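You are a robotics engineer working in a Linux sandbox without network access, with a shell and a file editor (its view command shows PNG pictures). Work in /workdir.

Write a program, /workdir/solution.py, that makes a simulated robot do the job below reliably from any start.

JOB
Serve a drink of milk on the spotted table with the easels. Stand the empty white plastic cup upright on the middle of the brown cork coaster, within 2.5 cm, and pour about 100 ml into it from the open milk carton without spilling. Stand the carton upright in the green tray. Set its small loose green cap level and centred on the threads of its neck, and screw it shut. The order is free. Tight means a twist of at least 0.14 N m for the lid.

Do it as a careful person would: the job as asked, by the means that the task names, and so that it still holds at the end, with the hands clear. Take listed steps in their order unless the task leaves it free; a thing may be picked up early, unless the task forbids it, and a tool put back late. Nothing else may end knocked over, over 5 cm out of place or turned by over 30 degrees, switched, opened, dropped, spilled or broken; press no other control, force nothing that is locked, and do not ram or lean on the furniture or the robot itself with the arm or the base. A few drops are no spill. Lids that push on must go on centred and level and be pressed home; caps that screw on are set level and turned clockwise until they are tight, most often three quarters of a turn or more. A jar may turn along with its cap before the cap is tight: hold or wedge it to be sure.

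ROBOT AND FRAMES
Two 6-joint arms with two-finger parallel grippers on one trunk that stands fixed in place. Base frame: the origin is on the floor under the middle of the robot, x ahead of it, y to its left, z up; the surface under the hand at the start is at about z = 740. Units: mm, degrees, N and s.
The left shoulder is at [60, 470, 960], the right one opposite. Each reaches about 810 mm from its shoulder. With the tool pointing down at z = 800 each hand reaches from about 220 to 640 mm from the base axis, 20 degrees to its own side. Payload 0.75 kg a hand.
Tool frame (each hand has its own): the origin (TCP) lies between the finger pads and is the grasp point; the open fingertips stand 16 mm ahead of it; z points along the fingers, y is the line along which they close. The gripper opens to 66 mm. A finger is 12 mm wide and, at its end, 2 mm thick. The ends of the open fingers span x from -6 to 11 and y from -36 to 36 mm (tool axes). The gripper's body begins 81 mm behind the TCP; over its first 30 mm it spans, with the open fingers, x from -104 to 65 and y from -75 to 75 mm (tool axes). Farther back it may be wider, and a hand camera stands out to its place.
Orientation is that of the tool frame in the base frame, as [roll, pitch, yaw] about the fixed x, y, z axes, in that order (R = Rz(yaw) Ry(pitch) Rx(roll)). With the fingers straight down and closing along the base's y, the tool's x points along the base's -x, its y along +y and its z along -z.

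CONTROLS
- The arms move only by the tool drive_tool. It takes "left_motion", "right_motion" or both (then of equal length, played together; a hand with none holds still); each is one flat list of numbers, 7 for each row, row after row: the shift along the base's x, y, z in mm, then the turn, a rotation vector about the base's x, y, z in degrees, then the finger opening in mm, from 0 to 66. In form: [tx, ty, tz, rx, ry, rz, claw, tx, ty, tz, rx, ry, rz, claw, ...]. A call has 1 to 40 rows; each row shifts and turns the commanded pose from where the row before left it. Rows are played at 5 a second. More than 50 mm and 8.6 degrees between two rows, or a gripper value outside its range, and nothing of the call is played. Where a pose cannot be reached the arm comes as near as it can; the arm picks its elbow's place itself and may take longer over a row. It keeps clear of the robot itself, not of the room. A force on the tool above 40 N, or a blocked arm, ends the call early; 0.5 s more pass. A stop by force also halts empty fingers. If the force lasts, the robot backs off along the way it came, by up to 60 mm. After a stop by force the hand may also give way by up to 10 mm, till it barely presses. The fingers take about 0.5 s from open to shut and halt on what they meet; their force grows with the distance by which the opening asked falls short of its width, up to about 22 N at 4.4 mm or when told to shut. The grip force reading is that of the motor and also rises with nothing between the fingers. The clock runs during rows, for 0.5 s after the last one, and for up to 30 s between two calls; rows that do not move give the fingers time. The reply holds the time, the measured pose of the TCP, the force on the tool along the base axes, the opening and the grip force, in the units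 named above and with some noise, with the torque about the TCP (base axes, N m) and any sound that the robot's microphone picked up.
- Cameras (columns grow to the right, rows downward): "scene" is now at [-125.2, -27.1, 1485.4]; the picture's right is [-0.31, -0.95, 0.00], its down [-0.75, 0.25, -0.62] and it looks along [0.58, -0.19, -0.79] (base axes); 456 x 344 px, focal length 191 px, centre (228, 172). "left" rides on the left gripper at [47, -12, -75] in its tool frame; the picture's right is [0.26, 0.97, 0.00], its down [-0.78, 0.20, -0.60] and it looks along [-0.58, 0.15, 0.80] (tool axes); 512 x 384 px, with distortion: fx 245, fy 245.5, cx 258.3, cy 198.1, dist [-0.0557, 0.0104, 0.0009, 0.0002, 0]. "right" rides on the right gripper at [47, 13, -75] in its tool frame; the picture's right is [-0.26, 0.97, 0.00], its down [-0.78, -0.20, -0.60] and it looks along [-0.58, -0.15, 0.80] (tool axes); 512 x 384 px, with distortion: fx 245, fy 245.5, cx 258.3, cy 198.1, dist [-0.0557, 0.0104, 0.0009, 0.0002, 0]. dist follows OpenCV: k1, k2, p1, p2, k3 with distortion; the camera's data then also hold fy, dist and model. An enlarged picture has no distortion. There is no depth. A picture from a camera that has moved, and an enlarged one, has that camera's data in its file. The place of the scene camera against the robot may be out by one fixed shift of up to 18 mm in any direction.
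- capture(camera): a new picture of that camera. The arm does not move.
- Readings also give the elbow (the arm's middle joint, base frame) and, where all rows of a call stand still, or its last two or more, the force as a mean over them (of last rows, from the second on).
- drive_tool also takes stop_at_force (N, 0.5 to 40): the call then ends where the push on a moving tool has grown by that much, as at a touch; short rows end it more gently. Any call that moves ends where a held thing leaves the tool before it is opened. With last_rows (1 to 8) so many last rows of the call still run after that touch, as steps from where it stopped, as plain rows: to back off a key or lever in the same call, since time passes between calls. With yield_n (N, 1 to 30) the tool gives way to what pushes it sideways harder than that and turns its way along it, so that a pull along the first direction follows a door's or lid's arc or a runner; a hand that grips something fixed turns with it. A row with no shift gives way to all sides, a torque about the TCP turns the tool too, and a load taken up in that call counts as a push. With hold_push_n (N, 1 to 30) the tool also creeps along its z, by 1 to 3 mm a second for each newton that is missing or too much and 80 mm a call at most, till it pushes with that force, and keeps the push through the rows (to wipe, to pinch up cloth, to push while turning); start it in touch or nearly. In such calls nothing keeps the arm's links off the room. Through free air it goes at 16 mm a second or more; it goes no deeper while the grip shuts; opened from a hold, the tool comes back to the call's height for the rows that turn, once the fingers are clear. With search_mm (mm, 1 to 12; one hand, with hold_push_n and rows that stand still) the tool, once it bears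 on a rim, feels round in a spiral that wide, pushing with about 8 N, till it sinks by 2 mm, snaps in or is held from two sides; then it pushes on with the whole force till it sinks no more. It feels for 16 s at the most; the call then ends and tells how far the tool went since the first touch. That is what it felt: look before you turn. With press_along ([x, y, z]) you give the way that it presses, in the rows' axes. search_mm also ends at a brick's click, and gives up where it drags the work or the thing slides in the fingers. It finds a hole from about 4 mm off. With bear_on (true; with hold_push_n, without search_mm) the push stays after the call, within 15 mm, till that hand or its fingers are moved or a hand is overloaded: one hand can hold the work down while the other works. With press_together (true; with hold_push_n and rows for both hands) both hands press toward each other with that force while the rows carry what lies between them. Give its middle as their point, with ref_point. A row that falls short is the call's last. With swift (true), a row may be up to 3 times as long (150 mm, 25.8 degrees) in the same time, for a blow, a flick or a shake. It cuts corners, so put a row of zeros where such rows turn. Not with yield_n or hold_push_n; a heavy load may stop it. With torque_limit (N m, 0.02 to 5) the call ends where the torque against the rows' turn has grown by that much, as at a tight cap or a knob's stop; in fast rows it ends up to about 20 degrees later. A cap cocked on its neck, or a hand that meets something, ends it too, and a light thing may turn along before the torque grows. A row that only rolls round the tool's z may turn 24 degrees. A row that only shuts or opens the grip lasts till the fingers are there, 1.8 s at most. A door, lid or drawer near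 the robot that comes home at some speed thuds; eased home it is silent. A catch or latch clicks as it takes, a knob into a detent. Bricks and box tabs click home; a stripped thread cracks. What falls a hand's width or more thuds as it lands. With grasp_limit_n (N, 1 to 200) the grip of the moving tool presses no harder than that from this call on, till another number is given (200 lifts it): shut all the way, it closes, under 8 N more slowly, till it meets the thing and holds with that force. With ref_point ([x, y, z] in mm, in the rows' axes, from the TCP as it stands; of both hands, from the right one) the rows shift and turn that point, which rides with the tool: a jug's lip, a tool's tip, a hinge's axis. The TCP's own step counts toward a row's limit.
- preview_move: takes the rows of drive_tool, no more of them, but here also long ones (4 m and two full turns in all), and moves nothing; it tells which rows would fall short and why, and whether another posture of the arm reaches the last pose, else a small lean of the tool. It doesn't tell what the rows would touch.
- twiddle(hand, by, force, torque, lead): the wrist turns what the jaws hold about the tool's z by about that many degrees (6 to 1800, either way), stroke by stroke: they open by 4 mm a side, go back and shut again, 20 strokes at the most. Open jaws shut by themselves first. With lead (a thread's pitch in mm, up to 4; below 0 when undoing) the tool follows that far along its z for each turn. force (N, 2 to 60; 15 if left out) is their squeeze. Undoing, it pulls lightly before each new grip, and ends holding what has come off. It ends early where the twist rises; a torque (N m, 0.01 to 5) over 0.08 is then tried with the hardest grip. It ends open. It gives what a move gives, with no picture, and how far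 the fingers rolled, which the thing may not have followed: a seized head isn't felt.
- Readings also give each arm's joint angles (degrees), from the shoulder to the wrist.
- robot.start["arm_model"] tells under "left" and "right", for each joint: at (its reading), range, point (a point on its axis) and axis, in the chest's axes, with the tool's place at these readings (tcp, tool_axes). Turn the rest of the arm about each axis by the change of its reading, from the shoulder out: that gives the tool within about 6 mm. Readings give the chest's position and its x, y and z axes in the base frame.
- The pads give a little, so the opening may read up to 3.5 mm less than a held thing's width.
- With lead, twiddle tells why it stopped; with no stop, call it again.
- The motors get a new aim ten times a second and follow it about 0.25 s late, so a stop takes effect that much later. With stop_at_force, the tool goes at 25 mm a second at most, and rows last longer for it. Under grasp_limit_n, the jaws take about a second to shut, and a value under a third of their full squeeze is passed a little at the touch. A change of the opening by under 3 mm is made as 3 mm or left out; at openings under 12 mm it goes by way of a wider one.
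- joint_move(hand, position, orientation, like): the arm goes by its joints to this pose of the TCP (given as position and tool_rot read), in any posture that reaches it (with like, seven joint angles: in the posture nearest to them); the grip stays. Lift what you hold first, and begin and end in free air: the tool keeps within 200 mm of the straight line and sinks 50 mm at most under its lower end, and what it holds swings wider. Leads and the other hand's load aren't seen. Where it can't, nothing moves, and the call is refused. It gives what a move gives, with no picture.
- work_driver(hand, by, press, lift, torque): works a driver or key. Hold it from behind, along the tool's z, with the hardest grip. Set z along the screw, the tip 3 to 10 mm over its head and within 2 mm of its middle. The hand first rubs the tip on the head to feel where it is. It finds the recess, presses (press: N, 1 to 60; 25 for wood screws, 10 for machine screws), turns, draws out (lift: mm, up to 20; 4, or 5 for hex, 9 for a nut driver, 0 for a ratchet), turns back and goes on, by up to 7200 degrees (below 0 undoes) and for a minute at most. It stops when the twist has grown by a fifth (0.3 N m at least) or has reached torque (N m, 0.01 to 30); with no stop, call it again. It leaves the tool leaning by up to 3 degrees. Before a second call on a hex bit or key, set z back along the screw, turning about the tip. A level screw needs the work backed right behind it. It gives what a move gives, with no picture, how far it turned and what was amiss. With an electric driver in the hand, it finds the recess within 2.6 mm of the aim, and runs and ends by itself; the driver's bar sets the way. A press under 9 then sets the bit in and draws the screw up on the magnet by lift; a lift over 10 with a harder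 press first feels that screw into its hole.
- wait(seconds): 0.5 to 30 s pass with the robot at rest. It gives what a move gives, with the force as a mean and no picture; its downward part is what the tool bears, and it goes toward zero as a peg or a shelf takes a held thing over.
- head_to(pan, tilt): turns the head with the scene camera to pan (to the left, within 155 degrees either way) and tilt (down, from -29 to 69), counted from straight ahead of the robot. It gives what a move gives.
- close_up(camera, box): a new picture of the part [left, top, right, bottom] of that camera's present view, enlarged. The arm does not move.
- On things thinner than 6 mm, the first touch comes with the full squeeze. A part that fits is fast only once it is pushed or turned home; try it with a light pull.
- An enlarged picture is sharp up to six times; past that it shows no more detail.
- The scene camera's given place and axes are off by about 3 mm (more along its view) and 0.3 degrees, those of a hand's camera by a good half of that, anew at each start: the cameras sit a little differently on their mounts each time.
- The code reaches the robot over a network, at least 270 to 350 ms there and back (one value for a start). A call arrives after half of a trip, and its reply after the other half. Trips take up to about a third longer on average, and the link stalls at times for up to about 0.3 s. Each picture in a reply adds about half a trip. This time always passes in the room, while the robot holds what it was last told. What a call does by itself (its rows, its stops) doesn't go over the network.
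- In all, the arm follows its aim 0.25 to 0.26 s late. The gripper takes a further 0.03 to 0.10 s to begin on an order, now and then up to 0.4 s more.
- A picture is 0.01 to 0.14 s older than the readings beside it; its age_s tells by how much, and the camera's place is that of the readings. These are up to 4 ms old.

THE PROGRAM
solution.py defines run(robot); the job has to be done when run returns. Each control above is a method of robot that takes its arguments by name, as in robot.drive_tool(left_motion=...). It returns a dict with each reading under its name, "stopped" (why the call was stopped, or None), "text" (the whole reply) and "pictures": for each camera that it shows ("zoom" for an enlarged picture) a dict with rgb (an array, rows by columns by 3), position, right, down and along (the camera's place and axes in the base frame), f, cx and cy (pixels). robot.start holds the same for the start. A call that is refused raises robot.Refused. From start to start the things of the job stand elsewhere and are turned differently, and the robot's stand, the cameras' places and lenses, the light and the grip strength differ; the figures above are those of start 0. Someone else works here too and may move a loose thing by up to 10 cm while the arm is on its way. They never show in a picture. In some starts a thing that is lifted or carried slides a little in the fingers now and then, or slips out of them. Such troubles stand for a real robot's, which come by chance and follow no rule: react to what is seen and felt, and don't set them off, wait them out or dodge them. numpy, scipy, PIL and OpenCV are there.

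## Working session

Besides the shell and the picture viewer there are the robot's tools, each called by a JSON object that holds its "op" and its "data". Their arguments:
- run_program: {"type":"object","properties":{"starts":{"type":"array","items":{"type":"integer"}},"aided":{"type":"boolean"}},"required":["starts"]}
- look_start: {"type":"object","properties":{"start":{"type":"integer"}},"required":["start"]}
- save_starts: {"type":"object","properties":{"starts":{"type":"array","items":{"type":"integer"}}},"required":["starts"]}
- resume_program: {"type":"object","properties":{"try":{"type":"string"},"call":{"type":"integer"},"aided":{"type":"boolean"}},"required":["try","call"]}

Start 0 reads:
t: 0.0
left_position: [288.5, 27.6, 1047.5]
left_tool_rot: [179.3, -0.4, -180.0]
left_ft_force: [0.4, -0.7, 0.1]
left_ft_torque: [-0.02, -0.05, 0.0]
left_opening: 65.9
left_grip_force: 0.2
left_joint angles: [62.7, 31.5, 0.0, 46.5, 0.1, 102.9, 62.6]
left_elbow: [155.1, 285.8, 1185.0]
right_position: [356.4, -287.2, 1112.8]
right_tool_rot: [-179.7, -0.4, -179.9]
right_ft_force: [1.0, -1.1, 0.3]
right_ft_torque: [-0.03, 0.04, -0.01]
right_opening: 65.9
right_grip_force: 0.0
right_joint angles: [31.7, -0.9, 0.0, 81.0, 0.0, 100.5, 31.5]
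right_elbow: [107.0, -441.0, 1260.9]
chest position: [0.0, -0.1, 960.0]
chest axes: [[1.0, 0.0, 0.0], [0.0, 1.0, 0.0], [0.0, 0.0, 1.0]]
head pan, tilt: [-18.3, 52.0]
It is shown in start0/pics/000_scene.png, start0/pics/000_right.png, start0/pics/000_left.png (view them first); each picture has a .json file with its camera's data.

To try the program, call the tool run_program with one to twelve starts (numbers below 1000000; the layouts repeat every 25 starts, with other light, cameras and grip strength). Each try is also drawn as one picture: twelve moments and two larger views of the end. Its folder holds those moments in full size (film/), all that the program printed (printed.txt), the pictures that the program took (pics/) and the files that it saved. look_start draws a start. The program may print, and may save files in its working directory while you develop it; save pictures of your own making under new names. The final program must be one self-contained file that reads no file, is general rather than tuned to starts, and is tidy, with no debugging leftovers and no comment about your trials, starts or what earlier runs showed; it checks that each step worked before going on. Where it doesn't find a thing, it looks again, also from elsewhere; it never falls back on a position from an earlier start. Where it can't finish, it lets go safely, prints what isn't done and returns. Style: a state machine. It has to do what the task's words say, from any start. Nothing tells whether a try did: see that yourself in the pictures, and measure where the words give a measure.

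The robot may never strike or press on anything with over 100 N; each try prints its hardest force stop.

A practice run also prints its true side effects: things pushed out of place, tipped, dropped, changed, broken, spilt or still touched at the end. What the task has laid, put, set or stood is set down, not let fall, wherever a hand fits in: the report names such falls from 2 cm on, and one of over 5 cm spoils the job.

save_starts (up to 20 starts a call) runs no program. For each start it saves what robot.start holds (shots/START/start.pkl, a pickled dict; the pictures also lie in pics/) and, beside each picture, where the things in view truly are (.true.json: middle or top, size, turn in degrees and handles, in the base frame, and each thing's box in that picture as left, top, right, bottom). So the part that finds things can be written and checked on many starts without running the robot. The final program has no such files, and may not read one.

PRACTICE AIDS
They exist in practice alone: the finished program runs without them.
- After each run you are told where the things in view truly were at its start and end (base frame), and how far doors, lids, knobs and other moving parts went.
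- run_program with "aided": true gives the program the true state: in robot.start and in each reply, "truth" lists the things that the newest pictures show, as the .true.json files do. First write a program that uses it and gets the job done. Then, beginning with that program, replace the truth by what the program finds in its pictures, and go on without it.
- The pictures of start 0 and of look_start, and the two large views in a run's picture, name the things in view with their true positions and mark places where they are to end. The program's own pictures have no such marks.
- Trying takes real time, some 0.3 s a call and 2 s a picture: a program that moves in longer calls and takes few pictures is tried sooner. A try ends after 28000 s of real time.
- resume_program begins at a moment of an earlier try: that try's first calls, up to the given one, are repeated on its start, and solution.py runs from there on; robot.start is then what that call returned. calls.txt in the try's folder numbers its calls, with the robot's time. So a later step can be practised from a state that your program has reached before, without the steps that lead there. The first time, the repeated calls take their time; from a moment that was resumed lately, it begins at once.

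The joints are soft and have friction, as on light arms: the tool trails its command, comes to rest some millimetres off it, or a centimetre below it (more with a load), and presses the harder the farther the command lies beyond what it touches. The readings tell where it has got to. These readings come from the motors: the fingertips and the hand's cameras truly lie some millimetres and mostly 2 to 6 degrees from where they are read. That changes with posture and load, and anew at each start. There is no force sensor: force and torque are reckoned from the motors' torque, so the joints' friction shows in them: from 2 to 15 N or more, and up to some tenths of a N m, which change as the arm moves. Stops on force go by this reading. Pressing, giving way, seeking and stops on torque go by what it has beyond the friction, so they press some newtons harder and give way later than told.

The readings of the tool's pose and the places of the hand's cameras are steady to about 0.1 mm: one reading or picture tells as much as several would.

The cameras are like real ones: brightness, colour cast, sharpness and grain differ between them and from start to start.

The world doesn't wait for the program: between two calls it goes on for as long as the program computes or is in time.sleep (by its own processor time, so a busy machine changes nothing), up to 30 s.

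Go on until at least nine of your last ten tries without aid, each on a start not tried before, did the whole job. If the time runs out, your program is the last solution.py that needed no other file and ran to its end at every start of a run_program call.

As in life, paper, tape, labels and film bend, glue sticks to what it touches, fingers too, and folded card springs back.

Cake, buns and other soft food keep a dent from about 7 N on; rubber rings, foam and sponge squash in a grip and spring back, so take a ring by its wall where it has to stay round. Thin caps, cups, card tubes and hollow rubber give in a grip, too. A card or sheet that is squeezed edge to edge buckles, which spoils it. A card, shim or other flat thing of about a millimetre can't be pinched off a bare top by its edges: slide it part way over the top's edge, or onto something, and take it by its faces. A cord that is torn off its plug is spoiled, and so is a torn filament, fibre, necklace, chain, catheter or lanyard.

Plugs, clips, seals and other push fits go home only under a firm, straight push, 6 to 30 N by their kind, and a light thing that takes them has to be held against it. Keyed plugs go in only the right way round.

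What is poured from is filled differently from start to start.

```bash
cd /workdir; ls -laR . | head -50; cat start0/pics/*.json; nproc; free -g; python3 -c "import sys, numpy, scipy, cv2; print(sys.version, numpy.__version__, scipy.__version__, cv2.__version__)"; pip list 2>/dev/null
```

```text
.:
total 16
drwxr-xr-x  4 agent agent 4096 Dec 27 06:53 .
drwxr-xr-x 22 root  root  4096 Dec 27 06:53 ..
drwxr-xr-x  2 agent agent 4096 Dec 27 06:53 pics
drwxr-xr-x  3 agent agent 4096 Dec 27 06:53 start0

./pics:
total 8
drwxr-xr-x 2 agent agent 4096 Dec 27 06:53 .
drwxr-xr-x 4 agent agent 4096 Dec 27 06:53 ..

./start0:
total 12
drwxr-xr-x 3 agent agent 4096 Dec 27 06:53 .
drwxr-xr-x 4 agent agent 4096 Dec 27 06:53 ..
drwxr-xr-x 2 agent agent 4096 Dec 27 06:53 pics

./start0/pics:
total 872
drwxr-xr-x 2 agent agent   4096 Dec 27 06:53 .
drwxr-xr-x 3 agent agent   4096 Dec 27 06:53 ..
-rw-r--r-- 1 agent agent    272 Jan  1  1970 000_left.json
-rw-r--r-- 1 agent agent 266258 Jan  1  1970 000_left.png
-rw-r--r-- 1 agent agent    274 Jan  1  1970 000_right.json
-rw-r--r-- 1 agent agent 301148 Jan  1  1970 000_right.png
-rw-r--r-- 1 agent agent    197 Jan  1  1970 000_scene.json
-rw-r--r-- 1 agent agent 295878 Jan  1  1970 000_scene.png
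{"position": [241.7, 14.2, 1123.8], "right": [-0.2556, 0.9667, 0.0159], "down": [0.7802, 0.1966, 0.5939], "along": [0.571, 0.1641, -0.8043], "f": 245.0, "cx": 258.3, "cy": 198.1, "fy": 245.5, "dist": [-0.0557, 0.0104, 0.0009, 0.0002, 0], "model": "radial", "age_s": 0.045}{"position": [309.4, -273.9, 1189.0], "right": [0.2538, 0.9672, -0.006], "down": [0.7803, -0.201, 0.5922], "along": [0.5716, -0.155, -0.8057], "f": 245.0, "cx": 258.3, "cy": 198.1, "fy": 245.5, "dist": [-0.0557, 0.0104, 0.0009, 0.0002, 0], "model": "radial", "age_s": 0.033}{"position": [-125.2, -27.1, 1485.4], "right": [-0.3145, -0.9493, 0.0], "down": [-0.7476, 0.2477, -0.6163], "along": [0.585, -0.1938, -0.7875], "f": 190.9, "cx": 228.0, "cy": 172.0, "age_s": 0.022}2
               total        used        free      shared  buff/cache   available
Mem:               3           0           3           0           0           3
Swap:              0           0           0
3.13.15 (main, Aug  5 2026, 12:25:43) [GCC 15.3.0] 2.3.5 1.16.1 4.12.0
```

View /workdir/start0/pics/000_scene.png

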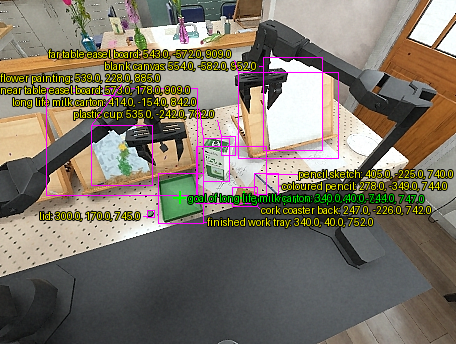

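View /workdir/start0/pics/000_right.png

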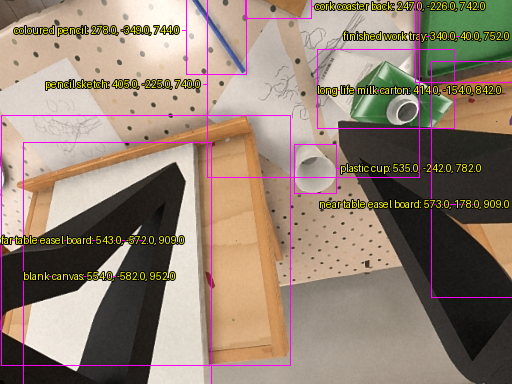

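View /workdir/start0/pics/000_left.png

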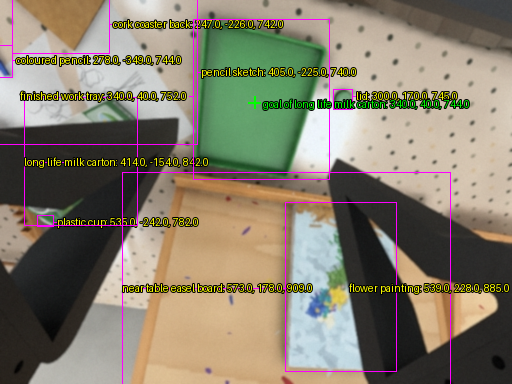

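{"op": "save_starts", "data": {"starts": [0,1,2,3,4,5,6,7,8,9,10,11,12,13,14,15,16,17,18,19]}}

```text
shots/0: start.pkl, pics/000_scene.true.json, pics/000_right.true.json, pics/000_left.true.json
shots/1: start.pkl, pics/000_scene.true.json, pics/000_right.true.json, pics/000_left.true.json
shots/2: start.pkl, pics/000_scene.true.json, pics/000_right.true.json, pics/000_left.true.json
shots/3: start.pkl, pics/000_scene.true.json, pics/000_right.true.json, pics/000_left.true.json
shots/4: start.pkl, pics/000_scene.true.json, pics/000_right.true.json, pics/000_left.true.json
shots/5: start.pkl, pics/000_scene.true.json, pics/000_right.true.json, pics/000_left.true.json
shots/6: start.pkl, pics/000_scene.true.json, pics/000_right.true.json, pics/000_left.true.json
shots/7: start.pkl, pics/000_scene.true.json, pics/000_right.true.json, pics/000_left.true.json
shots/8: start.pkl, pics/000_scene.true.json, pics/000_right.true.json, pics/000_left.true.json
shots/9: start.pkl, pics/000_scene.true.json, pics/000_right.true.json, pics/000_left.true.json
shots/10: start.pkl, pics/000_scene.true.json, pics/000_right.true.json, pics/000_left.true.json
shots/11: start.pkl, pics/000_scene.true.json, pics/000_right.true.json, pics/000_left.true.json
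shots/12: start.pkl, pics/000_scene.true.json, pics/000_right.true.json, pics/000_left.true.json
shots/13: start.pkl, pics/000_scene.true.json, pics/000_right.true.json, pics/000_left.true.json
shots/14: start.pkl, pics/000_scene.true.json, pics/000_right.true.json, pics/000_left.true.json
shots/15: start.pkl, pics/000_scene.true.json, pics/000_right.true.json, pics/000_left.true.json
shots/16: start.pkl, pics/000_scene.true.json, pics/000_right.true.json, pics/000_left.true.json
shots/17: start.pkl, pics/000_scene.true.json, pics/000_right.true.json, pics/000_left.true.json
shots/18: start.pkl, pics/000_scene.true.json, pics/000_right.true.json, pics/000_left.true.json
shots/19: start.pkl, pics/000_scene.true.json, pics/000_right.true.json, pics/000_left.true.json
```

```bash
cd /workdir; ls -R shots/0; cat shots/0/pics/000_scene.true.json; echo; python3 -c "
import pickle, pprint
d=pickle.load(open('shots/0/start.pkl','rb'))
for k,v in d.items():
    if k=='pictures':
        for c,p in v.items():
            print(c,{kk:(vv if kk!='rgb' else vv.shape) for kk,vv in p.items()})
    else:
        print(k, v)
"
```

```text
shots/0:
pics
start.pkl

shots/0/pics:
000_left.json
000_left.png
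000_left.true.json
000_right.json
000_right.png
000_right.true.json
000_scene.json
000_scene.png
000_scene.true.json
{"time_s": 0.0, "things": [{"name": "plastic cup", "centre": [535.0, -242.0, 782.0], "size": [71.0, 68.0, 83.0], "yaw": 17.0, "tilt": 0, "foot_top_z": [740.0, 824.0], "box": [221, 136, 235, 155]}, {"name": "cork coaster back", "centre": [247.0, -226.0, 742.0], "size": [90.0, 90.0, 4.0], "yaw": 144.0, "tilt": 0, "foot_top_z": [740.0, 744.0], "box": [232, 187, 257, 206]}, {"name": "long life milk carton", "centre": [414.0, -154.0, 842.0], "size": [90.0, 61.0, 203.0], "yaw": 52.0, "tilt": 0, "foot_top_z": [740.0, 943.0], "box": [203, 138, 229, 181]}, {"name": "finished tray", "top": [340.0, 40.0, 744.0], "size": [152.0, 192.0], "yaw": -90.0}, {"name": "finished work tray", "centre": [340.0, 40.0, 752.0], "size": [160.0, 200.0, 25.0], "yaw": -90.0, "tilt": 0, "foot_top_z": [740.0, 765.0], "box": [158, 173, 203, 223]}, {"name": "lid", "centre": [300.0, 170.0, 745.0], "size": [27.0, 27.0, 11.0], "yaw": -180.0, "tilt": 0, "foot_top_z": [740.0, 751.0], "box": [147, 210, 154, 217]}, {"name": "near table easel board", "centre": [573.0, 178.0, 909.0], "handles": [[675.0, 178.0, 1041.0]], "moves": "turns", "axis": [0.0, -1.0, 0.0], "pivot": [488.0, 178.0, 761.0], "now": 56.2, "shut_open": [20.0, 80.0], "box": [46, 88, 197, 195]}, {"name": "flower painting", "centre": [539.0, 228.0, 885.0], "size": [180.0, 240.0, 17.0], "yaw": -90.0, "tilt": 56, "foot_top_z": [781.0, 990.0], "box": [91, 125, 152, 185]}, {"name": "coloured pencil", "centre": [278.0, -349.0, 744.0], "size": [172.0, 7.0, 8.0], "yaw": -160.0, "tilt": 30, "foot_top_z": [738.0, 749.0], "box": [254, 173, 278, 194]}, {"name": "pencil sketch", "centre": [405.0, -225.0, 740.0], "corners": [[414.0, -407.0, 741.0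], [579.0, -277.0, 740.0], [396.0, -43.0, 740.0], [231.0, -173.0, 740.0]], "top_z": 741.0, "own_corners": [[396.0, -43.0, 740.0], [231.0, -173.0, 740.0], [414.0, -407.0, 741.0], [579.0, -277.0, 740.0]], "lies_open": 1.0, "box": [196, 146, 266, 203]}, {"name": "blank canvas", "centre": [554.0, -582.0, 952.0], "size": [300.0, 400.0, 17.0], "yaw": -90.0, "tilt": 56, "foot_top_z": [781.0, 1123.0], "box": [263, 57, 322, 150]}, {"name": "far table easel board", "centre": [543.0, -572.0, 909.0], "handles": [[645.0, -572.0, 1041.0]], "moves": "turns", "axis": [0.0, -1.0, 0.0], "pivot": [458.0, -572.0, 761.0], "now": 56.2, "shut_open": [20.0, 80.0], "box": [238, 72, 338, 158]}]}
stopped None
text t: 0.0
left_position: [288.5, 27.6, 1047.5]
left_tool_rot: [179.3, -0.4, -180.0]
left_ft_force: [0.4, -0.7, 0.1]
left_ft_torque: [-0.02, -0.05, 0.0]
left_opening: 65.9
left_grip_force: 0.2
left_joint angles: [62.7, 31.5, 0.0, 46.5, 0.1, 102.9, 62.6]
left_elbow: [155.1, 285.8, 1185.0]
right_position: [356.4, -287.2, 1112.8]
right_tool_rot: [-179.7, -0.4, -179.9]
right_ft_force: [1.0, -1.1, 0.3]
right_ft_torque: [-0.03, 0.04, -0.01]
right_opening: 65.9
right_grip_force: 0.0
right_joint angles: [31.7, -0.9, 0.0, 81.0, 0.0, 100.5, 31.5]
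right_elbow: [107.0, -441.0, 1260.9]
chest position: [0.0, -0.1, 960.0]
chest axes: [[1.0, 0.0, 0.0], [0.0, 1.0, 0.0], [0.0, 0.0, 1.0]]
head pan, tilt: [-18.3, 52.0]
t 0.0
left_position [288.5, 27.6, 1047.5]
left_tool_rot [179.3, -0.4, -180.0]
left_ft_force [0.4, -0.7, 0.1]
left_ft_torque [-0.02, -0.05, 0.0]
left_opening 65.9
left_grip_force 0.2
left_joint angles [62.7, 31.5, 0.0, 46.5, 0.1, 102.9, 62.6]
left_elbow [155.1, 285.8, 1185.0]
right_position [356.4, -287.2, 1112.8]
right_tool_rot [-179.7, -0.4, -179.9]
right_ft_force [1.0, -1.1, 0.3]
right_ft_torque [-0.03, 0.04, -0.01]
right_opening 65.9
right_grip_force 0.0
right_joint angles [31.7, -0.9, 0.0, 81.0, 0.0, 100.5, 31.5]
right_elbow [107.0, -441.0, 1260.9]
chest position [0.0, -0.1, 960.0]
chest axes [[1.0, 0.0, 0.0], [0.0, 1.0, 0.0], [0.0, 0.0, 1.0]]
head pan, tilt [-18.3, 52.0]
scene {'position': array([-125.2,  -27.1, 1485.4]), 'right': array([-0.3145, -0.9493,  0.    ]), 'down': array([-0.7476,  0.2477, -0.6163]), 'along': array([ 0.585 , -0.1938, -0.7875]), 'f': 190.9, 'cx': 228.0, 'cy': 172.0, 'age_s': 0.022, 'rgb': (344, 456, 3)}
right {'position': array([ 309.4, -273.9, 1189. ]), 'right': array([ 0.2538,  0.9672, -0.006 ]), 'down': array([ 0.7803, -0.201 ,  0.5922]), 'along': array([ 0.5716, -0.155 , -0.8057]), 'f': 245.0, 'cx': 258.3, 'cy': 198.1, 'fy': 245.5, 'dist': array([-0.0557,  0.0104,  0.0009,  0.0002,  0.    ]), 'model': 'radial', 'age_s': 0.033, 'rgb': (384, 512, 3)}
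left {'position': array([ 241.7,   14.2, 1123.8]), 'right': array([-0.2556,  0.9667,  0.0159]), 'down': array([0.7802, 0.1966, 0.5939]), 'along': array([ 0.571 ,  0.1641, -0.8043]), 'f': 245.0, 'cx': 258.3, 'cy': 198.1, 'fy': 245.5, 'dist': array([-0.0557,  0.0104,  0.0009,  0.0002,  0.    ]), 'model': 'radial', 'age_s': 0.045, 'rgb': (384, 512, 3)}
arm_model {'left': {'at': [62.66, 31.47, 0.0, 46.52, 0.08, 102.89, 62.59], 'range': [[-175.0, 175.0], [-104.0, 70.0], [0.0, 0.0], [2.0, 178.0], [-175.0, 175.0], [-105.0, 126.0], [-175.0, 175.0]], 'point': [[60.0, 470.0, -48.1], [60.0, 470.0, 0.0], [60.0, 470.0, 0.0], [155.3, 285.8, 224.8], [245.1, 112.0, 266.4], [290.0, 25.1, 287.2], [289.2, 26.5, 182.4]], 'axis': [[0.0, 0.0, -1.0], [0.8883, 0.4593, 0.0], [0.0, 0.0, 0.0], [0.8883, 0.4593, 0.0], [-0.4493, 0.8689, -0.208], [0.8884, 0.459, -0.0014], [0.0084, -0.0131, 0.9999]], 'slides': [False, False, False, False, False, False, False], 'tcp': [288.5, 27.7, 87.5], 'tool_axes': [[-1.0, 0.0006, 0.0076], [0.0007, 0.9999, 0.013], [-0.0076, 0.0131, -0.9999]]}, 'right': {'at': [31.68, -0.89, 0.0, 80.96, -0.05, 100.51, 31.52], 'range': [[-175.0, 175.0], [-104.0, 70.0], [0.0, 0.0], [2.0, 178.0], [-175.0, 175.0], [-105.0, 126.0], [-175.0, 175.0]], 'point': [[60.0, -470.0, -48.0], [60.0, -470.0, 0.0], [60.0, -470.0, 0.0], [106.7, -441.2, 300.9], [274.4, -337.7, 335.4], [358.2, -286.0, 352.6], [357.3, -286.6, 247.9]], 'axis': [[0.0, 0.0, 1.0], [-0.5251, 0.851, 0.0], [0.0, 0.0, 0.0], [-0.5251, 0.851, 0.0], [0.8383, 0.5173, 0.1724], [-0.525, 0.8511, -0.0008], [-0.0082, -0.006, -0.9999]], 'slides': [False, False, False, False, False, False, False], 'tcp': [356.6, -287.2, 152.9], 'tool_axes': [[-1.0, -0.0018, 0.0075], [-0.0018, 1.0, -0.006], [-0.0074, -0.006, -1.0]]}}
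```

{"op": "save_starts", "data": {"starts": [20,21,22,23,24]}}

```text
shots/20: start.pkl, pics/000_scene.true.json, pics/000_right.true.json, pics/000_left.true.json
shots/21: start.pkl, pics/000_scene.true.json, pics/000_right.true.json, pics/000_left.true.json
shots/22: start.pkl, pics/000_scene.true.json, pics/000_right.true.json, pics/000_left.true.json
shots/23: start.pkl, pics/000_scene.true.json, pics/000_right.true.json, pics/000_left.true.json
shots/24: start.pkl, pics/000_scene.true.json, pics/000_right.true.json, pics/000_left.true.json
```

```bash
cd /workdir; mkdir -p tools view; cat > tools/truth.py <<'E'
import json,pickle,sys
def truth(s):
    T={}
    for c in ['scene','left','right']:
        for t in json.load(open(f'/workdir/shots/{s}/pics/000_{c}.true.json'))['things']:
            T.setdefault(t['name'],t)
    return T
def start(s): return pickle.load(open(f'/workdir/shots/{s}/start.pkl','rb'))
if __name__=='__main__':
  for s in range(25):
    T=truth(s); d=start(s)
    print('--',s,'L',d['left_position'],'R',d['right_position'],'head',d['head pan, tilt'],'chest',d['chest position'])
    for n,t in T.items():
        if n in('finished tray',): continue
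        print('   ',n,t.get('centre'),t.get('size'),t.get('yaw'),t.get('foot_top_z'))
E
python3 tools/truth.py
```

```text
-- 0 L [288.5, 27.6, 1047.5] R [356.4, -287.2, 1112.8] head [-18.3, 52.0] chest [0.0, -0.1, 960.0]
    plastic cup [535.0, -242.0, 782.0] [71.0, 68.0, 83.0] 17.0 [740.0, 824.0]
    cork coaster back [247.0, -226.0, 742.0] [90.0, 90.0, 4.0] 144.0 [740.0, 744.0]
    long life milk carton [414.0, -154.0, 842.0] [90.0, 61.0, 203.0] 52.0 [740.0, 943.0]
    finished work tray [340.0, 40.0, 752.0] [160.0, 200.0, 25.0] -90.0 [740.0, 765.0]
    lid [300.0, 170.0, 745.0] [27.0, 27.0, 11.0] -180.0 [740.0, 751.0]
    near table easel board [573.0, 178.0, 909.0] None None None
    flower painting [539.0, 228.0, 885.0] [180.0, 240.0, 17.0] -90.0 [781.0, 990.0]
    coloured pencil [278.0, -349.0, 744.0] [172.0, 7.0, 8.0] -160.0 [738.0, 749.0]
    pencil sketch [405.0, -225.0, 740.0] None None None
    blank canvas [554.0, -582.0, 952.0] [300.0, 400.0, 17.0] -90.0 [781.0, 1123.0]
    far table easel board [543.0, -572.0, 909.0] None None None
-- 1 L [363.3, 208.4, 1049.0] R [315.8, -161.1, 1107.2] head [16.2, 53.4] chest [0.0, -0.1, 960.0]
    plastic cup [508.0, -62.0, 782.0] [71.0, 68.0, 83.0] -14.0 [740.0, 824.0]
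    cork coaster back [399.0, -140.0, 742.0] [90.0, 90.0, 4.0] -123.0 [740.0, 744.0]
    long life milk carton [326.0, -18.0, 842.0] [90.0, 61.0, 203.0] -125.0 [740.0, 943.0]
    near table easel board [623.0, 278.0, 909.0] None None None
    flower painting [589.0, 328.0, 885.0] [180.0, 240.0, 17.0] -90.0 [781.0, 990.0]
    lid [350.0, 270.0, 745.0] [27.0, 27.0, 11.0] -180.0 [740.0, 751.0]
    finished work tray [390.0, 140.0, 752.0] [160.0, 200.0, 25.0] -90.0 [740.0, 765.0]
    coloured pencil [328.0, -249.0, 744.0] [172.0, 7.0, 8.0] -160.0 [738.0, 749.0]
    pencil sketch [455.0, -125.0, 740.0] None None None
-- 2 L [332.0, 124.8, 1048.7] R [358.2, -215.7, 1049.3] head [3.2, 64.8] chest [-0.0, -0.1, 960.0]
    plastic cup [406.0, -167.0, 782.0] [71.0, 68.0, 83.0] -30.0 [740.0, 824.0]
    cork coaster back [261.0, -182.0, 742.0] [90.0, 90.0, 4.0] 92.0 [740.0, 744.0]
    long life milk carton [323.0, -52.0, 842.0] [90.0, 61.0, 203.0] -14.0 [740.0, 943.0]
    near table easel board [573.0, 228.0, 909.0] None None None
    finished work tray [340.0, 90.0, 752.0] [160.0, 200.0, 25.0] -90.0 [740.0, 765.0]
    flower painting [539.0, 278.0, 885.0] [180.0, 240.0, 17.0] -90.0 [781.0, 990.0]
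    pencil sketch [405.0, -175.0, 740.0] None None None
    lid [300.0, 220.0, 745.0] [27.0, 27.0, 11.0] -180.0 [740.0, 751.0]
    coloured pencil [278.0, -299.0, 744.0] [172.0, 7.0, 8.0] -160.0 [738.0, 749.0]
    blank canvas [554.0, -532.0, 952.0] [300.0, 400.0, 17.0] -90.0 [781.0, 1123.0]
    far table easel board [543.0, -522.0, 909.0] None None None
-- 3 L [284.6, 56.6, 1047.7] R [354.0, -290.4, 1050.1] head [5.7, 43.5] chest [-0.0, -0.2, 959.9]
    plastic cup [519.0, -115.0, 782.0] [71.0, 68.0, 83.0] 115.0 [740.0, 824.0]
    cork coaster back [404.0, -236.0, 742.0] [90.0, 90.0, 4.0] 168.0 [740.0, 744.0]
    long life milk carton [296.0, -140.0, 842.0] [90.0, 61.0, 203.0] -45.0 [740.0, 943.0]
    finished work tray [336.0, 45.0, 752.0] [160.0, 200.0, 25.0] 87.0 [740.0, 765.0]
    coloured pencil [328.0, -349.0, 744.0] [172.0, 7.0, 8.0] -160.0 [738.0, 749.0]
    lid [350.0, 170.0, 745.0] [27.0, 27.0, 11.0] 180.0 [740.0, 751.0]
    pencil sketch [455.0, -225.0, 740.0] None None None
    flower painting [590.0, 228.0, 885.0] [180.0, 240.0, 17.0] -90.0 [781.0, 990.0]
    near table easel board [623.0, 178.0, 909.0] None None None
    far table easel board [593.0, -572.0, 909.0] None None None
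    blank canvas [603.0, -582.0, 952.0] [300.0, 400.0, 17.0] -90.0 [781.0, 1123.0]
-- 4 L [325.5, 139.6, 1048.8] R [280.9, -73.0, 1048.4] head [9.5, 55.4] chest [-0.1, 0.0, 960.1]
    plastic cup [526.0, -126.0, 782.0] [71.0, 68.0, 83.0] -43.0 [740.0, 824.0]
    cork coaster back [415.0, -107.0, 742.0] [90.0, 90.0, 4.0] -88.0 [740.0, 744.0]
    long life milk carton [384.0, 17.0, 842.0] [90.0, 61.0, 203.0] 65.0 [740.0, 943.0]
    finished work tray [390.0, 190.0, 752.0] [160.0, 200.0, 25.0] -90.0 [740.0, 765.0]
    coloured pencil [328.0, -199.0, 744.0] [172.0, 7.0, 8.0] -160.0 [738.0, 749.0]
    lid [350.0, 320.0, 745.0] [27.0, 27.0, 11.0] -180.0 [740.0, 751.0]
    pencil sketch [455.0, -75.0, 740.0] None None None
    near table easel board [623.0, 328.0, 909.0] None None None
    flower painting [589.0, 378.0, 885.0] [180.0, 240.0, 17.0] -90.0 [781.0, 990.0]
-- 5 L [289.2, 22.4, 1047.2] R [372.5, -321.5, 1119.5] head [-15.0, 58.5] chest [0.1, 0.2, 960.0]
    plastic cup [478.0, -186.0, 782.0] [71.0, 68.0, 83.0] -51.0 [740.0, 824.0]
    cork coaster back [253.0, -240.0, 742.0] [90.0, 90.0, 4.0] -71.0 [740.0, 744.0]
    long life milk carton [324.0, -129.0, 842.0] [90.0, 61.0, 203.0] 4.0 [740.0, 943.0]
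    finished work tray [290.0, 40.0, 752.0] [160.0, 200.0, 25.0] -90.0 [740.0, 765.0]
    near table easel board [523.0, 178.0, 909.0] None None None
    flower painting [489.0, 228.0, 885.0] [180.0, 240.0, 17.0] -90.0 [781.0, 990.0]
    lid [250.0, 170.0, 745.0] [27.0, 27.0, 11.0] -180.0 [740.0, 751.0]
    blank canvas [504.0, -582.0, 952.0] [300.0, 400.0, 17.0] -90.0 [781.0, 1123.0]
    far table easel board [493.0, -572.0, 909.0] None None None
    near table easel stay [541.0, 178.0, 800.0] None None None
    pencil sketch [355.0, -225.0, 740.0] None None None
    coloured pencil [228.0, -349.0, 744.0] [172.0, 7.0, 8.0] -160.0 [738.0, 749.0]
-- 6 L [287.0, 44.9, 1076.2] R [329.4, -258.2, 1081.7] head [9.9, 66.7] chest [-0.0, 0.2, 959.9]
    plastic cup [469.0, -230.0, 782.0] [71.0, 68.0, 83.0] -109.0 [740.0, 824.0]
    cork coaster back [360.0, -270.0, 742.0] [90.0, 90.0, 4.0] 180.0 [740.0, 744.0]
    long life milk carton [272.0, -140.0, 842.0] [90.0, 61.0, 203.0] 117.0 [740.0, 943.0]
    finished work tray [340.0, 40.0, 752.0] [160.0, 200.0, 25.0] -90.0 [740.0, 765.0]
    pencil sketch [405.0, -225.0, 740.0] None None None
    coloured pencil [278.0, -349.0, 744.0] [172.0, 7.0, 8.0] -160.0 [738.0, 749.0]
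    lid [300.0, 170.0, 745.0] [27.0, 27.0, 11.0] 180.0 [740.0, 751.0]
    near table easel board [573.0, 178.0, 909.0] None None None
    flower painting [540.0, 228.0, 885.0] [180.0, 240.0, 17.0] -90.0 [781.0, 990.0]
    blank canvas [553.0, -582.0, 952.0] [300.0, 400.0, 17.0] -90.0 [781.0, 1123.0]
    far table easel board [543.0, -572.0, 909.0] None None None
-- 7 L [289.9, 13.4, 1047.9] R [344.1, -238.1, 1075.9] head [2.0, 51.2] chest [0.0, 0.1, 960.1]
    plastic cup [435.0, -205.0, 782.0] [71.0, 68.0, 83.0] 101.0 [740.0, 824.0]
    cork coaster back [316.0, -247.0, 742.0] [90.0, 90.0, 4.0] 7.0 [740.0, 744.0]
    long life milk carton [301.0, -107.0, 842.0] [90.0, 61.0, 203.0] 36.0 [740.0, 943.0]
    finished work tray [340.0, 40.0, 752.0] [160.0, 200.0, 25.0] -90.0 [740.0, 765.0]
    lid [300.0, 170.0, 745.0] [27.0, 27.0, 11.0] -180.0 [740.0, 751.0]
    pencil sketch [405.0, -225.0, 740.0] None None None
    coloured pencil [278.0, -349.0, 744.0] [172.0, 7.0, 8.0] -160.0 [738.0, 749.0]
    near table easel board [573.0, 178.0, 909.0] None None None
    flower painting [539.0, 228.0, 885.0] [180.0, 240.0, 17.0] -90.0 [781.0, 990.0]
    blank canvas [554.0, -582.0, 952.0] [300.0, 400.0, 17.0] -90.0 [781.0, 1123.0]
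    far table easel board [543.0, -572.0, 909.0] None None None
-- 8 L [278.2, 81.7, 1085.0] R [292.4, -752.0, 1079.5] head [-2.3, 45.7] chest [0.2, -0.1, 959.8]
    plastic cup [598.0, -187.0, 782.0] [71.0, 68.0, 83.0] 105.0 [740.0, 824.0]
    cork coaster back [377.0, -200.0, 742.0] [90.0, 90.0, 4.0] -166.0 [740.0, 744.0]
    long life milk carton [431.0, -77.0, 842.0] [90.0, 61.0, 203.0] -134.0 [740.0, 943.0]
    finished work tray [440.0, 90.0, 752.0] [160.0, 200.0, 25.0] -90.0 [740.0, 765.0]
    lid [400.0, 220.0, 745.0] [27.0, 27.0, 11.0] 180.0 [740.0, 751.0]
    paint palette [450.0, -900.0, 745.0] [170.0, 170.0, 11.0] -168.0 [740.0, 751.0]
    pencil sketch [465.0, -635.0, 740.0] None None None
    blank canvas [653.0, -532.0, 952.0] [300.0, 400.0, 17.0] -90.0 [781.0, 1123.0]
-- 9 L [278.5, 81.6, 1085.4] R [316.5, -158.9, 1048.9] head [5.8, 47.5] chest [-0.2, 0.2, 960.2]
    plastic cup [598.0, -145.0, 782.0] [71.0, 68.0, 83.0] -171.0 [740.0, 824.0]
    cork coaster back [446.0, -158.0, 742.0] [90.0, 90.0, 4.0] 1.0 [740.0, 744.0]
    long life milk carton [355.0, -45.0, 842.0] [90.0, 61.0, 203.0] -123.0 [740.0, 943.0]
    coloured pencil [378.0, -249.0, 744.0] [172.0, 7.0, 8.0] -160.0 [738.0, 749.0]
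    pencil sketch [505.0, -125.0, 740.0] None None None
    finished work tray [440.0, 140.0, 752.0] [160.0, 200.0, 25.0] -90.0 [740.0, 765.0]
    lid [400.0, 270.0, 745.0] [27.0, 27.0, 11.0] -180.0 [740.0, 751.0]
-- 10 L [323.1, 144.3, 1048.9] R [323.6, -143.8, 1049.3] head [1.7, 47.4] chest [-0.1, -0.1, 959.9]
    plastic cup [537.0, -93.0, 782.0] [71.0, 68.0, 83.0] -178.0 [740.0, 824.0]
    cork coaster back [388.0, -150.0, 742.0] [90.0, 90.0, 4.0] 1.0 [740.0, 744.0]
    long life milk carton [323.0, -31.0, 842.0] [90.0, 61.0, 203.0] -81.0 [740.0, 943.0]
    finished work tray [340.0, 140.0, 752.0] [160.0, 200.0, 25.0] -90.0 [740.0, 765.0]
    near table easel board [573.0, 278.0, 909.0] None None None
    pencil sketch [405.0, -125.0, 740.0] None None None
    flower painting [539.0, 328.0, 885.0] [180.0, 240.0, 17.0] -90.0 [781.0, 990.0]
    lid [300.0, 270.0, 745.0] [27.0, 27.0, 11.0] -180.0 [740.0, 751.0]
    coloured pencil [278.0, -249.0, 744.0] [172.0, 7.0, 8.0] -160.0 [738.0, 749.0]
    far table easel board [543.0, -472.0, 909.0] None None None
    blank canvas [554.0, -482.0, 952.0] [300.0, 400.0, 17.0] -90.0 [781.0, 1123.0]
-- 11 L [289.1, 30.1, 1047.9] R [385.4, -254.3, 1049.3] head [-5.6, 55.2] chest [-0.2, -0.1, 960.2]
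    plastic cup [542.0, -144.0, 782.0] [71.0, 68.0, 83.0] 52.0 [740.0, 824.0]
    cork coaster back [410.0, -270.0, 742.0] [90.0, 90.0, 4.0] 180.0 [740.0, 744.0]
    long life milk carton [303.0, -174.0, 842.0] [90.0, 61.0, 203.0] 8.0 [740.0, 943.0]
    finished work tray [390.0, 40.0, 752.0] [160.0, 200.0, 25.0] -90.0 [740.0, 765.0]
    pencil sketch [455.0, -225.0, 740.0] None None None
    coloured pencil [328.0, -349.0, 744.0] [172.0, 7.0, 8.0] -160.0 [738.0, 749.0]
    lid [350.0, 170.0, 745.0] [27.0, 27.0, 11.0] 180.0 [740.0, 751.0]
    near table easel board [623.0, 178.0, 909.0] None None None
    flower painting [590.0, 228.0, 885.0] [180.0, 240.0, 17.0] -90.0 [781.0, 990.0]
    far table easel board [593.0, -572.0, 909.0] None None None
    blank canvas [603.0, -582.0, 952.0] [300.0, 400.0, 17.0] -90.0 [781.0, 1123.0]
-- 12 L [313.0, 166.9, 1049.8] R [344.2, -698.2, 1068.1] head [15.8, 47.8] chest [-0.2, 0.1, 959.8]
    plastic cup [596.0, -101.0, 782.0] [71.0, 68.0, 83.0] -69.0 [740.0, 824.0]
    cork coaster back [428.0, -88.0, 742.0] [90.0, 90.0, 4.0] -8.0 [740.0, 744.0]
    long life milk carton [508.0, 23.0, 842.0] [90.0, 61.0, 203.0] -98.0 [740.0, 943.0]
    finished work tray [440.0, 190.0, 752.0] [160.0, 200.0, 25.0] -90.0 [740.0, 765.0]
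    lid [400.0, 320.0, 745.0] [27.0, 27.0, 11.0] 180.0 [740.0, 751.0]
    paint palette [450.0, -800.0, 745.0] [170.0, 170.0, 11.0] -168.0 [740.0, 751.0]
    pencil sketch [465.0, -535.0, 740.0] None None None
    near table easel board [673.0, 328.0, 909.0] None None None
    flower painting [640.0, 378.0, 885.0] [180.0, 240.0, 17.0] -90.0 [781.0, 990.0]
    blank canvas [653.0, -432.0, 952.0] [300.0, 400.0, 17.0] -90.0 [781.0, 1123.0]
    far table easel board [643.0, -422.0, 909.0] None None None
-- 13 L [281.5, 70.8, 1048.5] R [355.8, -317.9, 1103.8] head [-14.3, 48.4] chest [-0.0, 0.1, 960.0]
    plastic cup [573.0, -285.0, 782.0] [71.0, 68.0, 83.0] 32.0 [740.0, 824.0]
    cork coaster back [316.0, -196.0, 742.0] [90.0, 90.0, 4.0] 25.0 [740.0, 744.0]
    long life milk carton [487.0, -122.0, 842.0] [90.0, 61.0, 203.0] 107.0 [740.0, 943.0]
    finished work tray [340.0, 40.0, 752.0] [160.0, 200.0, 25.0] -90.0 [740.0, 765.0]
    lid [300.0, 170.0, 745.0] [27.0, 27.0, 11.0] 180.0 [740.0, 751.0]
    near table easel board [573.0, 178.0, 909.0] None None None
    flower painting [540.0, 228.0, 885.0] [180.0, 240.0, 17.0] -90.0 [781.0, 990.0]
    blank canvas [553.0, -582.0, 952.0] [300.0, 400.0, 17.0] -90.0 [781.0, 1123.0]
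    far table easel board [543.0, -572.0, 909.0] None None None
    coloured pencil [278.0, -349.0, 744.0] [172.0, 7.0, 8.0] -160.0 [738.0, 749.0]
    pencil sketch [405.0, -225.0, 740.0] None None None
-- 14 L [278.5, 79.6, 1048.3] R [337.6, -247.3, 1107.2] head [-12.1, 53.5] chest [0.1, -0.2, 959.9]
    plastic cup [369.0, -89.0, 782.0] [71.0, 68.0, 83.0] 136.0 [740.0, 824.0]
    cork coaster back [310.0, -220.0, 742.0] [90.0, 90.0, 4.0] 180.0 [740.0, 744.0]
    long life milk carton [246.0, -93.0, 842.0] [90.0, 61.0, 203.0] 107.0 [740.0, 943.0]
    finished work tray [290.0, 90.0, 752.0] [160.0, 200.0, 25.0] -90.0 [740.0, 765.0]
    near table easel board [523.0, 228.0, 909.0] None None None
    flower painting [490.0, 278.0, 885.0] [180.0, 240.0, 17.0] -90.0 [781.0, 990.0]
    lid [250.0, 220.0, 745.0] [27.0, 27.0, 11.0] 180.0 [740.0, 751.0]
    blank canvas [503.0, -532.0, 952.0] [300.0, 400.0, 17.0] -90.0 [781.0, 1123.0]
    pencil sketch [355.0, -175.0, 740.0] None None None
    far table easel board [493.0, -522.0, 909.0] None None None
    coloured pencil [228.0, -299.0, 744.0] [172.0, 7.0, 8.0] -160.0 [738.0, 749.0]
-- 15 L [330.3, 127.9, 1049.3] R [316.3, -728.2, 1037.5] head [-2.8, 47.9] chest [-0.1, 0.2, 960.1]
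    plastic cup [620.0, -177.0, 782.0] [71.0, 68.0, 83.0] 68.0 [740.0, 824.0]
    cork coaster back [515.0, -148.0, 742.0] [90.0, 90.0, 4.0] 164.0 [740.0, 744.0]
    long life milk carton [574.0, -33.0, 842.0] [90.0, 61.0, 203.0] 142.0 [740.0, 943.0]
    finished work tray [508.0, 149.0, 752.0] [160.0, 200.0, 25.0] 88.0 [740.0, 765.0]
    lid [450.0, 270.0, 745.0] [27.0, 27.0, 11.0] -180.0 [740.0, 751.0]
    paint palette [500.0, -850.0, 745.0] [170.0, 170.0, 11.0] -168.0 [740.0, 751.0]
    pencil sketch [515.0, -585.0, 740.0] None None None
    flower painting [689.0, 328.0, 885.0] [180.0, 240.0, 17.0] -90.0 [781.0, 990.0]
    near table easel board [723.0, 278.0, 909.0] None None None
-- 16 L [351.4, 226.4, 1050.2] R [280.3, -75.3, 1077.2] head [3.7, 56.5] chest [0.1, 0.1, 959.9]
    plastic cup [560.0, -124.0, 782.0] [71.0, 68.0, 83.0] 96.0 [740.0, 824.0]
    cork coaster back [409.0, -72.0, 742.0] [90.0, 90.0, 4.0] 67.0 [740.0, 744.0]
    long life milk carton [439.0, 49.0, 842.0] [90.0, 61.0, 203.0] 23.0 [740.0, 943.0]
    finished work tray [440.0, 190.0, 752.0] [160.0, 200.0, 25.0] -90.0 [740.0, 765.0]
    lid [400.0, 320.0, 745.0] [27.0, 27.0, 11.0] -180.0 [740.0, 751.0]
    flower painting [639.0, 378.0, 885.0] [180.0, 240.0, 17.0] -90.0 [781.0, 990.0]
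    near table easel board [673.0, 328.0, 909.0] None None None
    coloured pencil [378.0, -199.0, 744.0] [172.0, 7.0, 8.0] -160.0 [738.0, 749.0]
    pencil sketch [505.0, -75.0, 740.0] None None None
-- 17 L [335.4, 114.8, 1049.2] R [312.9, -165.3, 1086.0] head [10.8, 59.0] chest [0.2, 0.1, 959.8]
    plastic cup [513.0, -115.0, 782.0] [71.0, 68.0, 83.0] -111.0 [740.0, 824.0]
    cork coaster back [352.0, -135.0, 742.0] [90.0, 90.0, 4.0] 42.0 [740.0, 744.0]
    long life milk carton [405.0, -24.0, 842.0] [90.0, 61.0, 203.0] 11.0 [740.0, 943.0]
    finished work tray [340.0, 140.0, 752.0] [160.0, 200.0, 25.0] -90.0 [740.0, 765.0]
    near table easel board [573.0, 278.0, 909.0] None None None
    flower painting [539.0, 328.0, 885.0] [180.0, 240.0, 17.0] -90.0 [781.0, 990.0]
    lid [300.0, 270.0, 745.0] [27.0, 27.0, 11.0] -180.0 [740.0, 751.0]
    coloured pencil [278.0, -249.0, 744.0] [172.0, 7.0, 8.0] -160.0 [738.0, 749.0]
    pencil sketch [405.0, -125.0, 740.0] None None None
    blank canvas [554.0, -482.0, 952.0] [300.0, 400.0, 17.0] -90.0 [781.0, 1123.0]
    far table easel board [543.0, -472.0, 909.0] None None None
-- 18 L [284.2, 58.4, 1048.1] R [306.1, -177.9, 1079.0] head [-18.9, 49.5] chest [0.1, -0.0, 960.2]
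    plastic cup [518.0, -189.0, 782.0] [71.0, 68.0, 83.0] -75.0 [740.0, 824.0]
    cork coaster back [297.0, -186.0, 742.0] [90.0, 90.0, 4.0] -34.0 [740.0, 744.0]
    long life milk carton [435.0, -70.0, 842.0] [90.0, 61.0, 203.0] 18.0 [740.0, 943.0]
    finished work tray [340.0, 90.0, 752.0] [160.0, 200.0, 25.0] -90.0 [740.0, 765.0]
    lid [300.0, 220.0, 745.0] [27.0, 27.0, 11.0] -180.0 [740.0, 751.0]
    pencil sketch [405.0, -175.0, 740.0] None None None
    coloured pencil [278.0, -299.0, 744.0] [172.0, 7.0, 8.0] -160.0 [738.0, 749.0]
    near table easel board [573.0, 228.0, 909.0] None None None
    flower painting [539.0, 278.0, 885.0] [180.0, 240.0, 17.0] -90.0 [781.0, 990.0]
    blank canvas [554.0, -532.0, 952.0] [300.0, 400.0, 17.0] -90.0 [781.0, 1123.0]
-- 19 L [281.0, 73.3, 1048.7] R [313.3, -164.9, 1049.4] head [-15.6, 52.0] chest [0.0, 0.2, 960.1]
    plastic cup [569.0, -134.0, 782.0] [71.0, 68.0, 83.0] -41.0 [740.0, 824.0]
    cork coaster back [395.0, -209.0, 742.0] [90.0, 90.0, 4.0] 91.0 [740.0, 744.0]
    long life milk carton [342.0, -70.0, 842.0] [90.0, 61.0, 203.0] 100.0 [740.0, 943.0]
    finished work tray [390.0, 90.0, 752.0] [160.0, 200.0, 25.0] -90.0 [740.0, 765.0]
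    coloured pencil [328.0, -299.0, 744.0] [172.0, 7.0, 8.0] -160.0 [738.0, 749.0]
    pencil sketch [455.0, -175.0, 740.0] None None None
    lid [350.0, 220.0, 745.0] [27.0, 27.0, 11.0] -180.0 [740.0, 751.0]
    near table easel board [623.0, 228.0, 909.0] None None None
    flower painting [589.0, 278.0, 885.0] [180.0, 240.0, 17.0] -90.0 [781.0, 990.0]
-- 20 L [280.2, 75.4, 1048.3] R [305.9, -179.1, 1073.1] head [-17.4, 46.6] chest [-0.0, -0.1, 960.0]
    plastic cup [511.0, -161.0, 782.0] [71.0, 68.0, 83.0] -5.0 [740.0, 824.0]
    cork coaster back [444.0, -270.0, 742.0] [90.0, 90.0, 4.0] -177.0 [740.0, 744.0]
    long life milk carton [394.0, -112.0, 842.0] [90.0, 61.0, 203.0] 140.0 [740.0, 943.0]
    finished work tray [340.0, 40.0, 752.0] [160.0, 200.0, 25.0] -90.0 [740.0, 765.0]
    lid [300.0, 170.0, 745.0] [27.0, 27.0, 11.0] -180.0 [740.0, 751.0]
    near table easel board [573.0, 178.0, 909.0] None None None
    flower painting [539.0, 228.0, 885.0] [180.0, 240.0, 17.0] -90.0 [781.0, 990.0]
    pencil sketch [405.0, -225.0, 740.0] None None None
    coloured pencil [278.0, -349.0, 744.0] [172.0, 7.0, 8.0] -160.0 [738.0, 749.0]
-- 21 L [285.4, 48.9, 1047.7] R [316.0, -274.3, 1125.2] head [-6.6, 59.7] chest [0.1, 0.1, 959.9]
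    plastic cup [523.0, -204.0, 782.0] [71.0, 68.0, 83.0] 112.0 [740.0, 824.0]
    cork coaster back [299.0, -258.0, 742.0] [90.0, 90.0, 4.0] -88.0 [740.0, 745.0]
    long life milk carton [310.0, -151.0, 842.0] [90.0, 61.0, 203.0] 9.0 [740.0, 943.0]
    finished work tray [340.0, 40.0, 752.0] [160.0, 200.0, 25.0] -90.0 [740.0, 765.0]
    lid [300.0, 170.0, 745.0] [27.0, 27.0, 11.0] 180.0 [740.0, 751.0]
    near table easel board [573.0, 178.0, 909.0] None None None
    flower painting [540.0, 228.0, 885.0] [180.0, 240.0, 17.0] -90.0 [781.0, 990.0]
    coloured pencil [278.0, -349.0, 744.0] [172.0, 7.0, 8.0] -160.0 [738.0, 749.0]
    pencil sketch [405.0, -225.0, 740.0] None None None
    blank canvas [553.0, -582.0, 952.0] [300.0, 400.0, 17.0] -90.0 [781.0, 1123.0]
    far table easel board [543.0, -572.0, 909.0] None None None
-- 22 L [286.5, 44.9, 1047.0] R [331.0, -256.1, 1084.2] head [-13.0, 46.4] chest [0.1, -0.2, 959.9]
    plastic cup [525.0, -258.0, 782.0] [71.0, 68.0, 83.0] -86.0 [740.0, 824.0]
    cork coaster back [419.0, -217.0, 742.0] [90.0, 90.0, 4.0] -13.0 [740.0, 744.0]
    long life milk carton [266.0, -157.0, 842.0] [90.0, 61.0, 203.0] 117.0 [740.0, 943.0]
    finished work tray [340.0, 40.0, 752.0] [160.0, 200.0, 25.0] -90.0 [740.0, 765.0]
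    lid [300.0, 170.0, 745.0] [27.0, 27.0, 11.0] 180.0 [740.0, 751.0]
    near table easel board [573.0, 178.0, 909.0] None None None
    flower painting [540.0, 228.0, 885.0] [180.0, 240.0, 17.0] -90.0 [781.0, 990.0]
    pencil sketch [405.0, -225.0, 740.0] None None None
    coloured pencil [278.0, -349.0, 744.0] [172.0, 7.0, 8.0] -160.0 [738.0, 749.0]
    blank canvas [553.0, -582.0, 952.0] [300.0, 400.0, 17.0] -90.0 [781.0, 1123.0]
    far table easel board [543.0, -572.0, 909.0] None None None
-- 23 L [278.7, 79.3, 1093.2] R [330.5, -126.8, 1048.1] head [10.7, 55.4] chest [-0.0, -0.1, 959.9]
    plastic cup [548.0, -175.0, 782.0] [71.0, 68.0, 83.0] 19.0 [740.0, 824.0]
    cork coaster back [354.0, -143.0, 742.0] [90.0, 90.0, 4.0] 96.0 [740.0, 744.0]
    long life milk carton [515.0, -13.0, 842.0] [90.0, 61.0, 203.0] 12.0 [740.0, 943.0]
    coloured pencil [328.0, -249.0, 744.0] [172.0, 7.0, 8.0] -160.0 [738.0, 749.0]
    pencil sketch [455.0, -125.0, 740.0] None None None
    finished work tray [390.0, 140.0, 752.0] [160.0, 200.0, 25.0] -90.0 [740.0, 765.0]
    lid [350.0, 270.0, 745.0] [27.0, 27.0, 11.0] 180.0 [740.0, 751.0]
    near table easel board [623.0, 278.0, 909.0] None None None
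    flower painting [590.0, 328.0, 885.0] [180.0, 240.0, 17.0] -90.0 [781.0, 990.0]
-- 24 L [280.1, 75.8, 1048.5] R [289.2, -204.7, 1140.7] head [-14.1, 50.2] chest [-0.1, -0.0, 960.0]
    plastic cup [469.0, -243.0, 782.0] [71.0, 68.0, 83.0] -14.0 [740.0, 824.0]
    cork coaster back [320.0, -200.0, 742.0] [90.0, 90.0, 4.0] 178.0 [740.0, 744.0]
    long life milk carton [349.0, -96.0, 842.0] [90.0, 61.0, 203.0] -73.0 [740.0, 943.0]
    finished work tray [290.0, 90.0, 752.0] [160.0, 200.0, 25.0] -90.0 [740.0, 765.0]
    near table easel board [523.0, 228.0, 909.0] None None None
    flower painting [490.0, 278.0, 885.0] [180.0, 240.0, 17.0] -90.0 [781.0, 990.0]
    lid [250.0, 220.0, 745.0] [27.0, 27.0, 11.0] 180.0 [740.0, 751.0]
    pencil sketch [355.0, -175.0, 740.0] None None None
    coloured pencil [228.0, -299.0, 744.0] [172.0, 7.0, 8.0] -160.0 [738.0, 749.0]
    blank canvas [503.0, -532.0, 952.0] [300.0, 400.0, 17.0] -90.0 [781.0, 1123.0]
    far table easel board [493.0, -522.0, 909.0] None None None
```

```bash
cd /workdir; python3 -c "
import cv2,numpy as np
for k in range(0,25,6):
    ims=[cv2.resize(cv2.imread(f'shots/{s}/pics/000_scene.png'),None,fx=1.4,fy=1.4,interpolation=cv2.INTER_CUBIC) for s in range(k,min(k+6,25))]
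    while len(ims)<6: ims.append(ims[0]*0)
    cv2.imwrite(f'view/sc{k}.png',np.vstack([np.hstack(ims[:3]),np.hstack(ims[3:])]))
"
```

```text
(no output)
```

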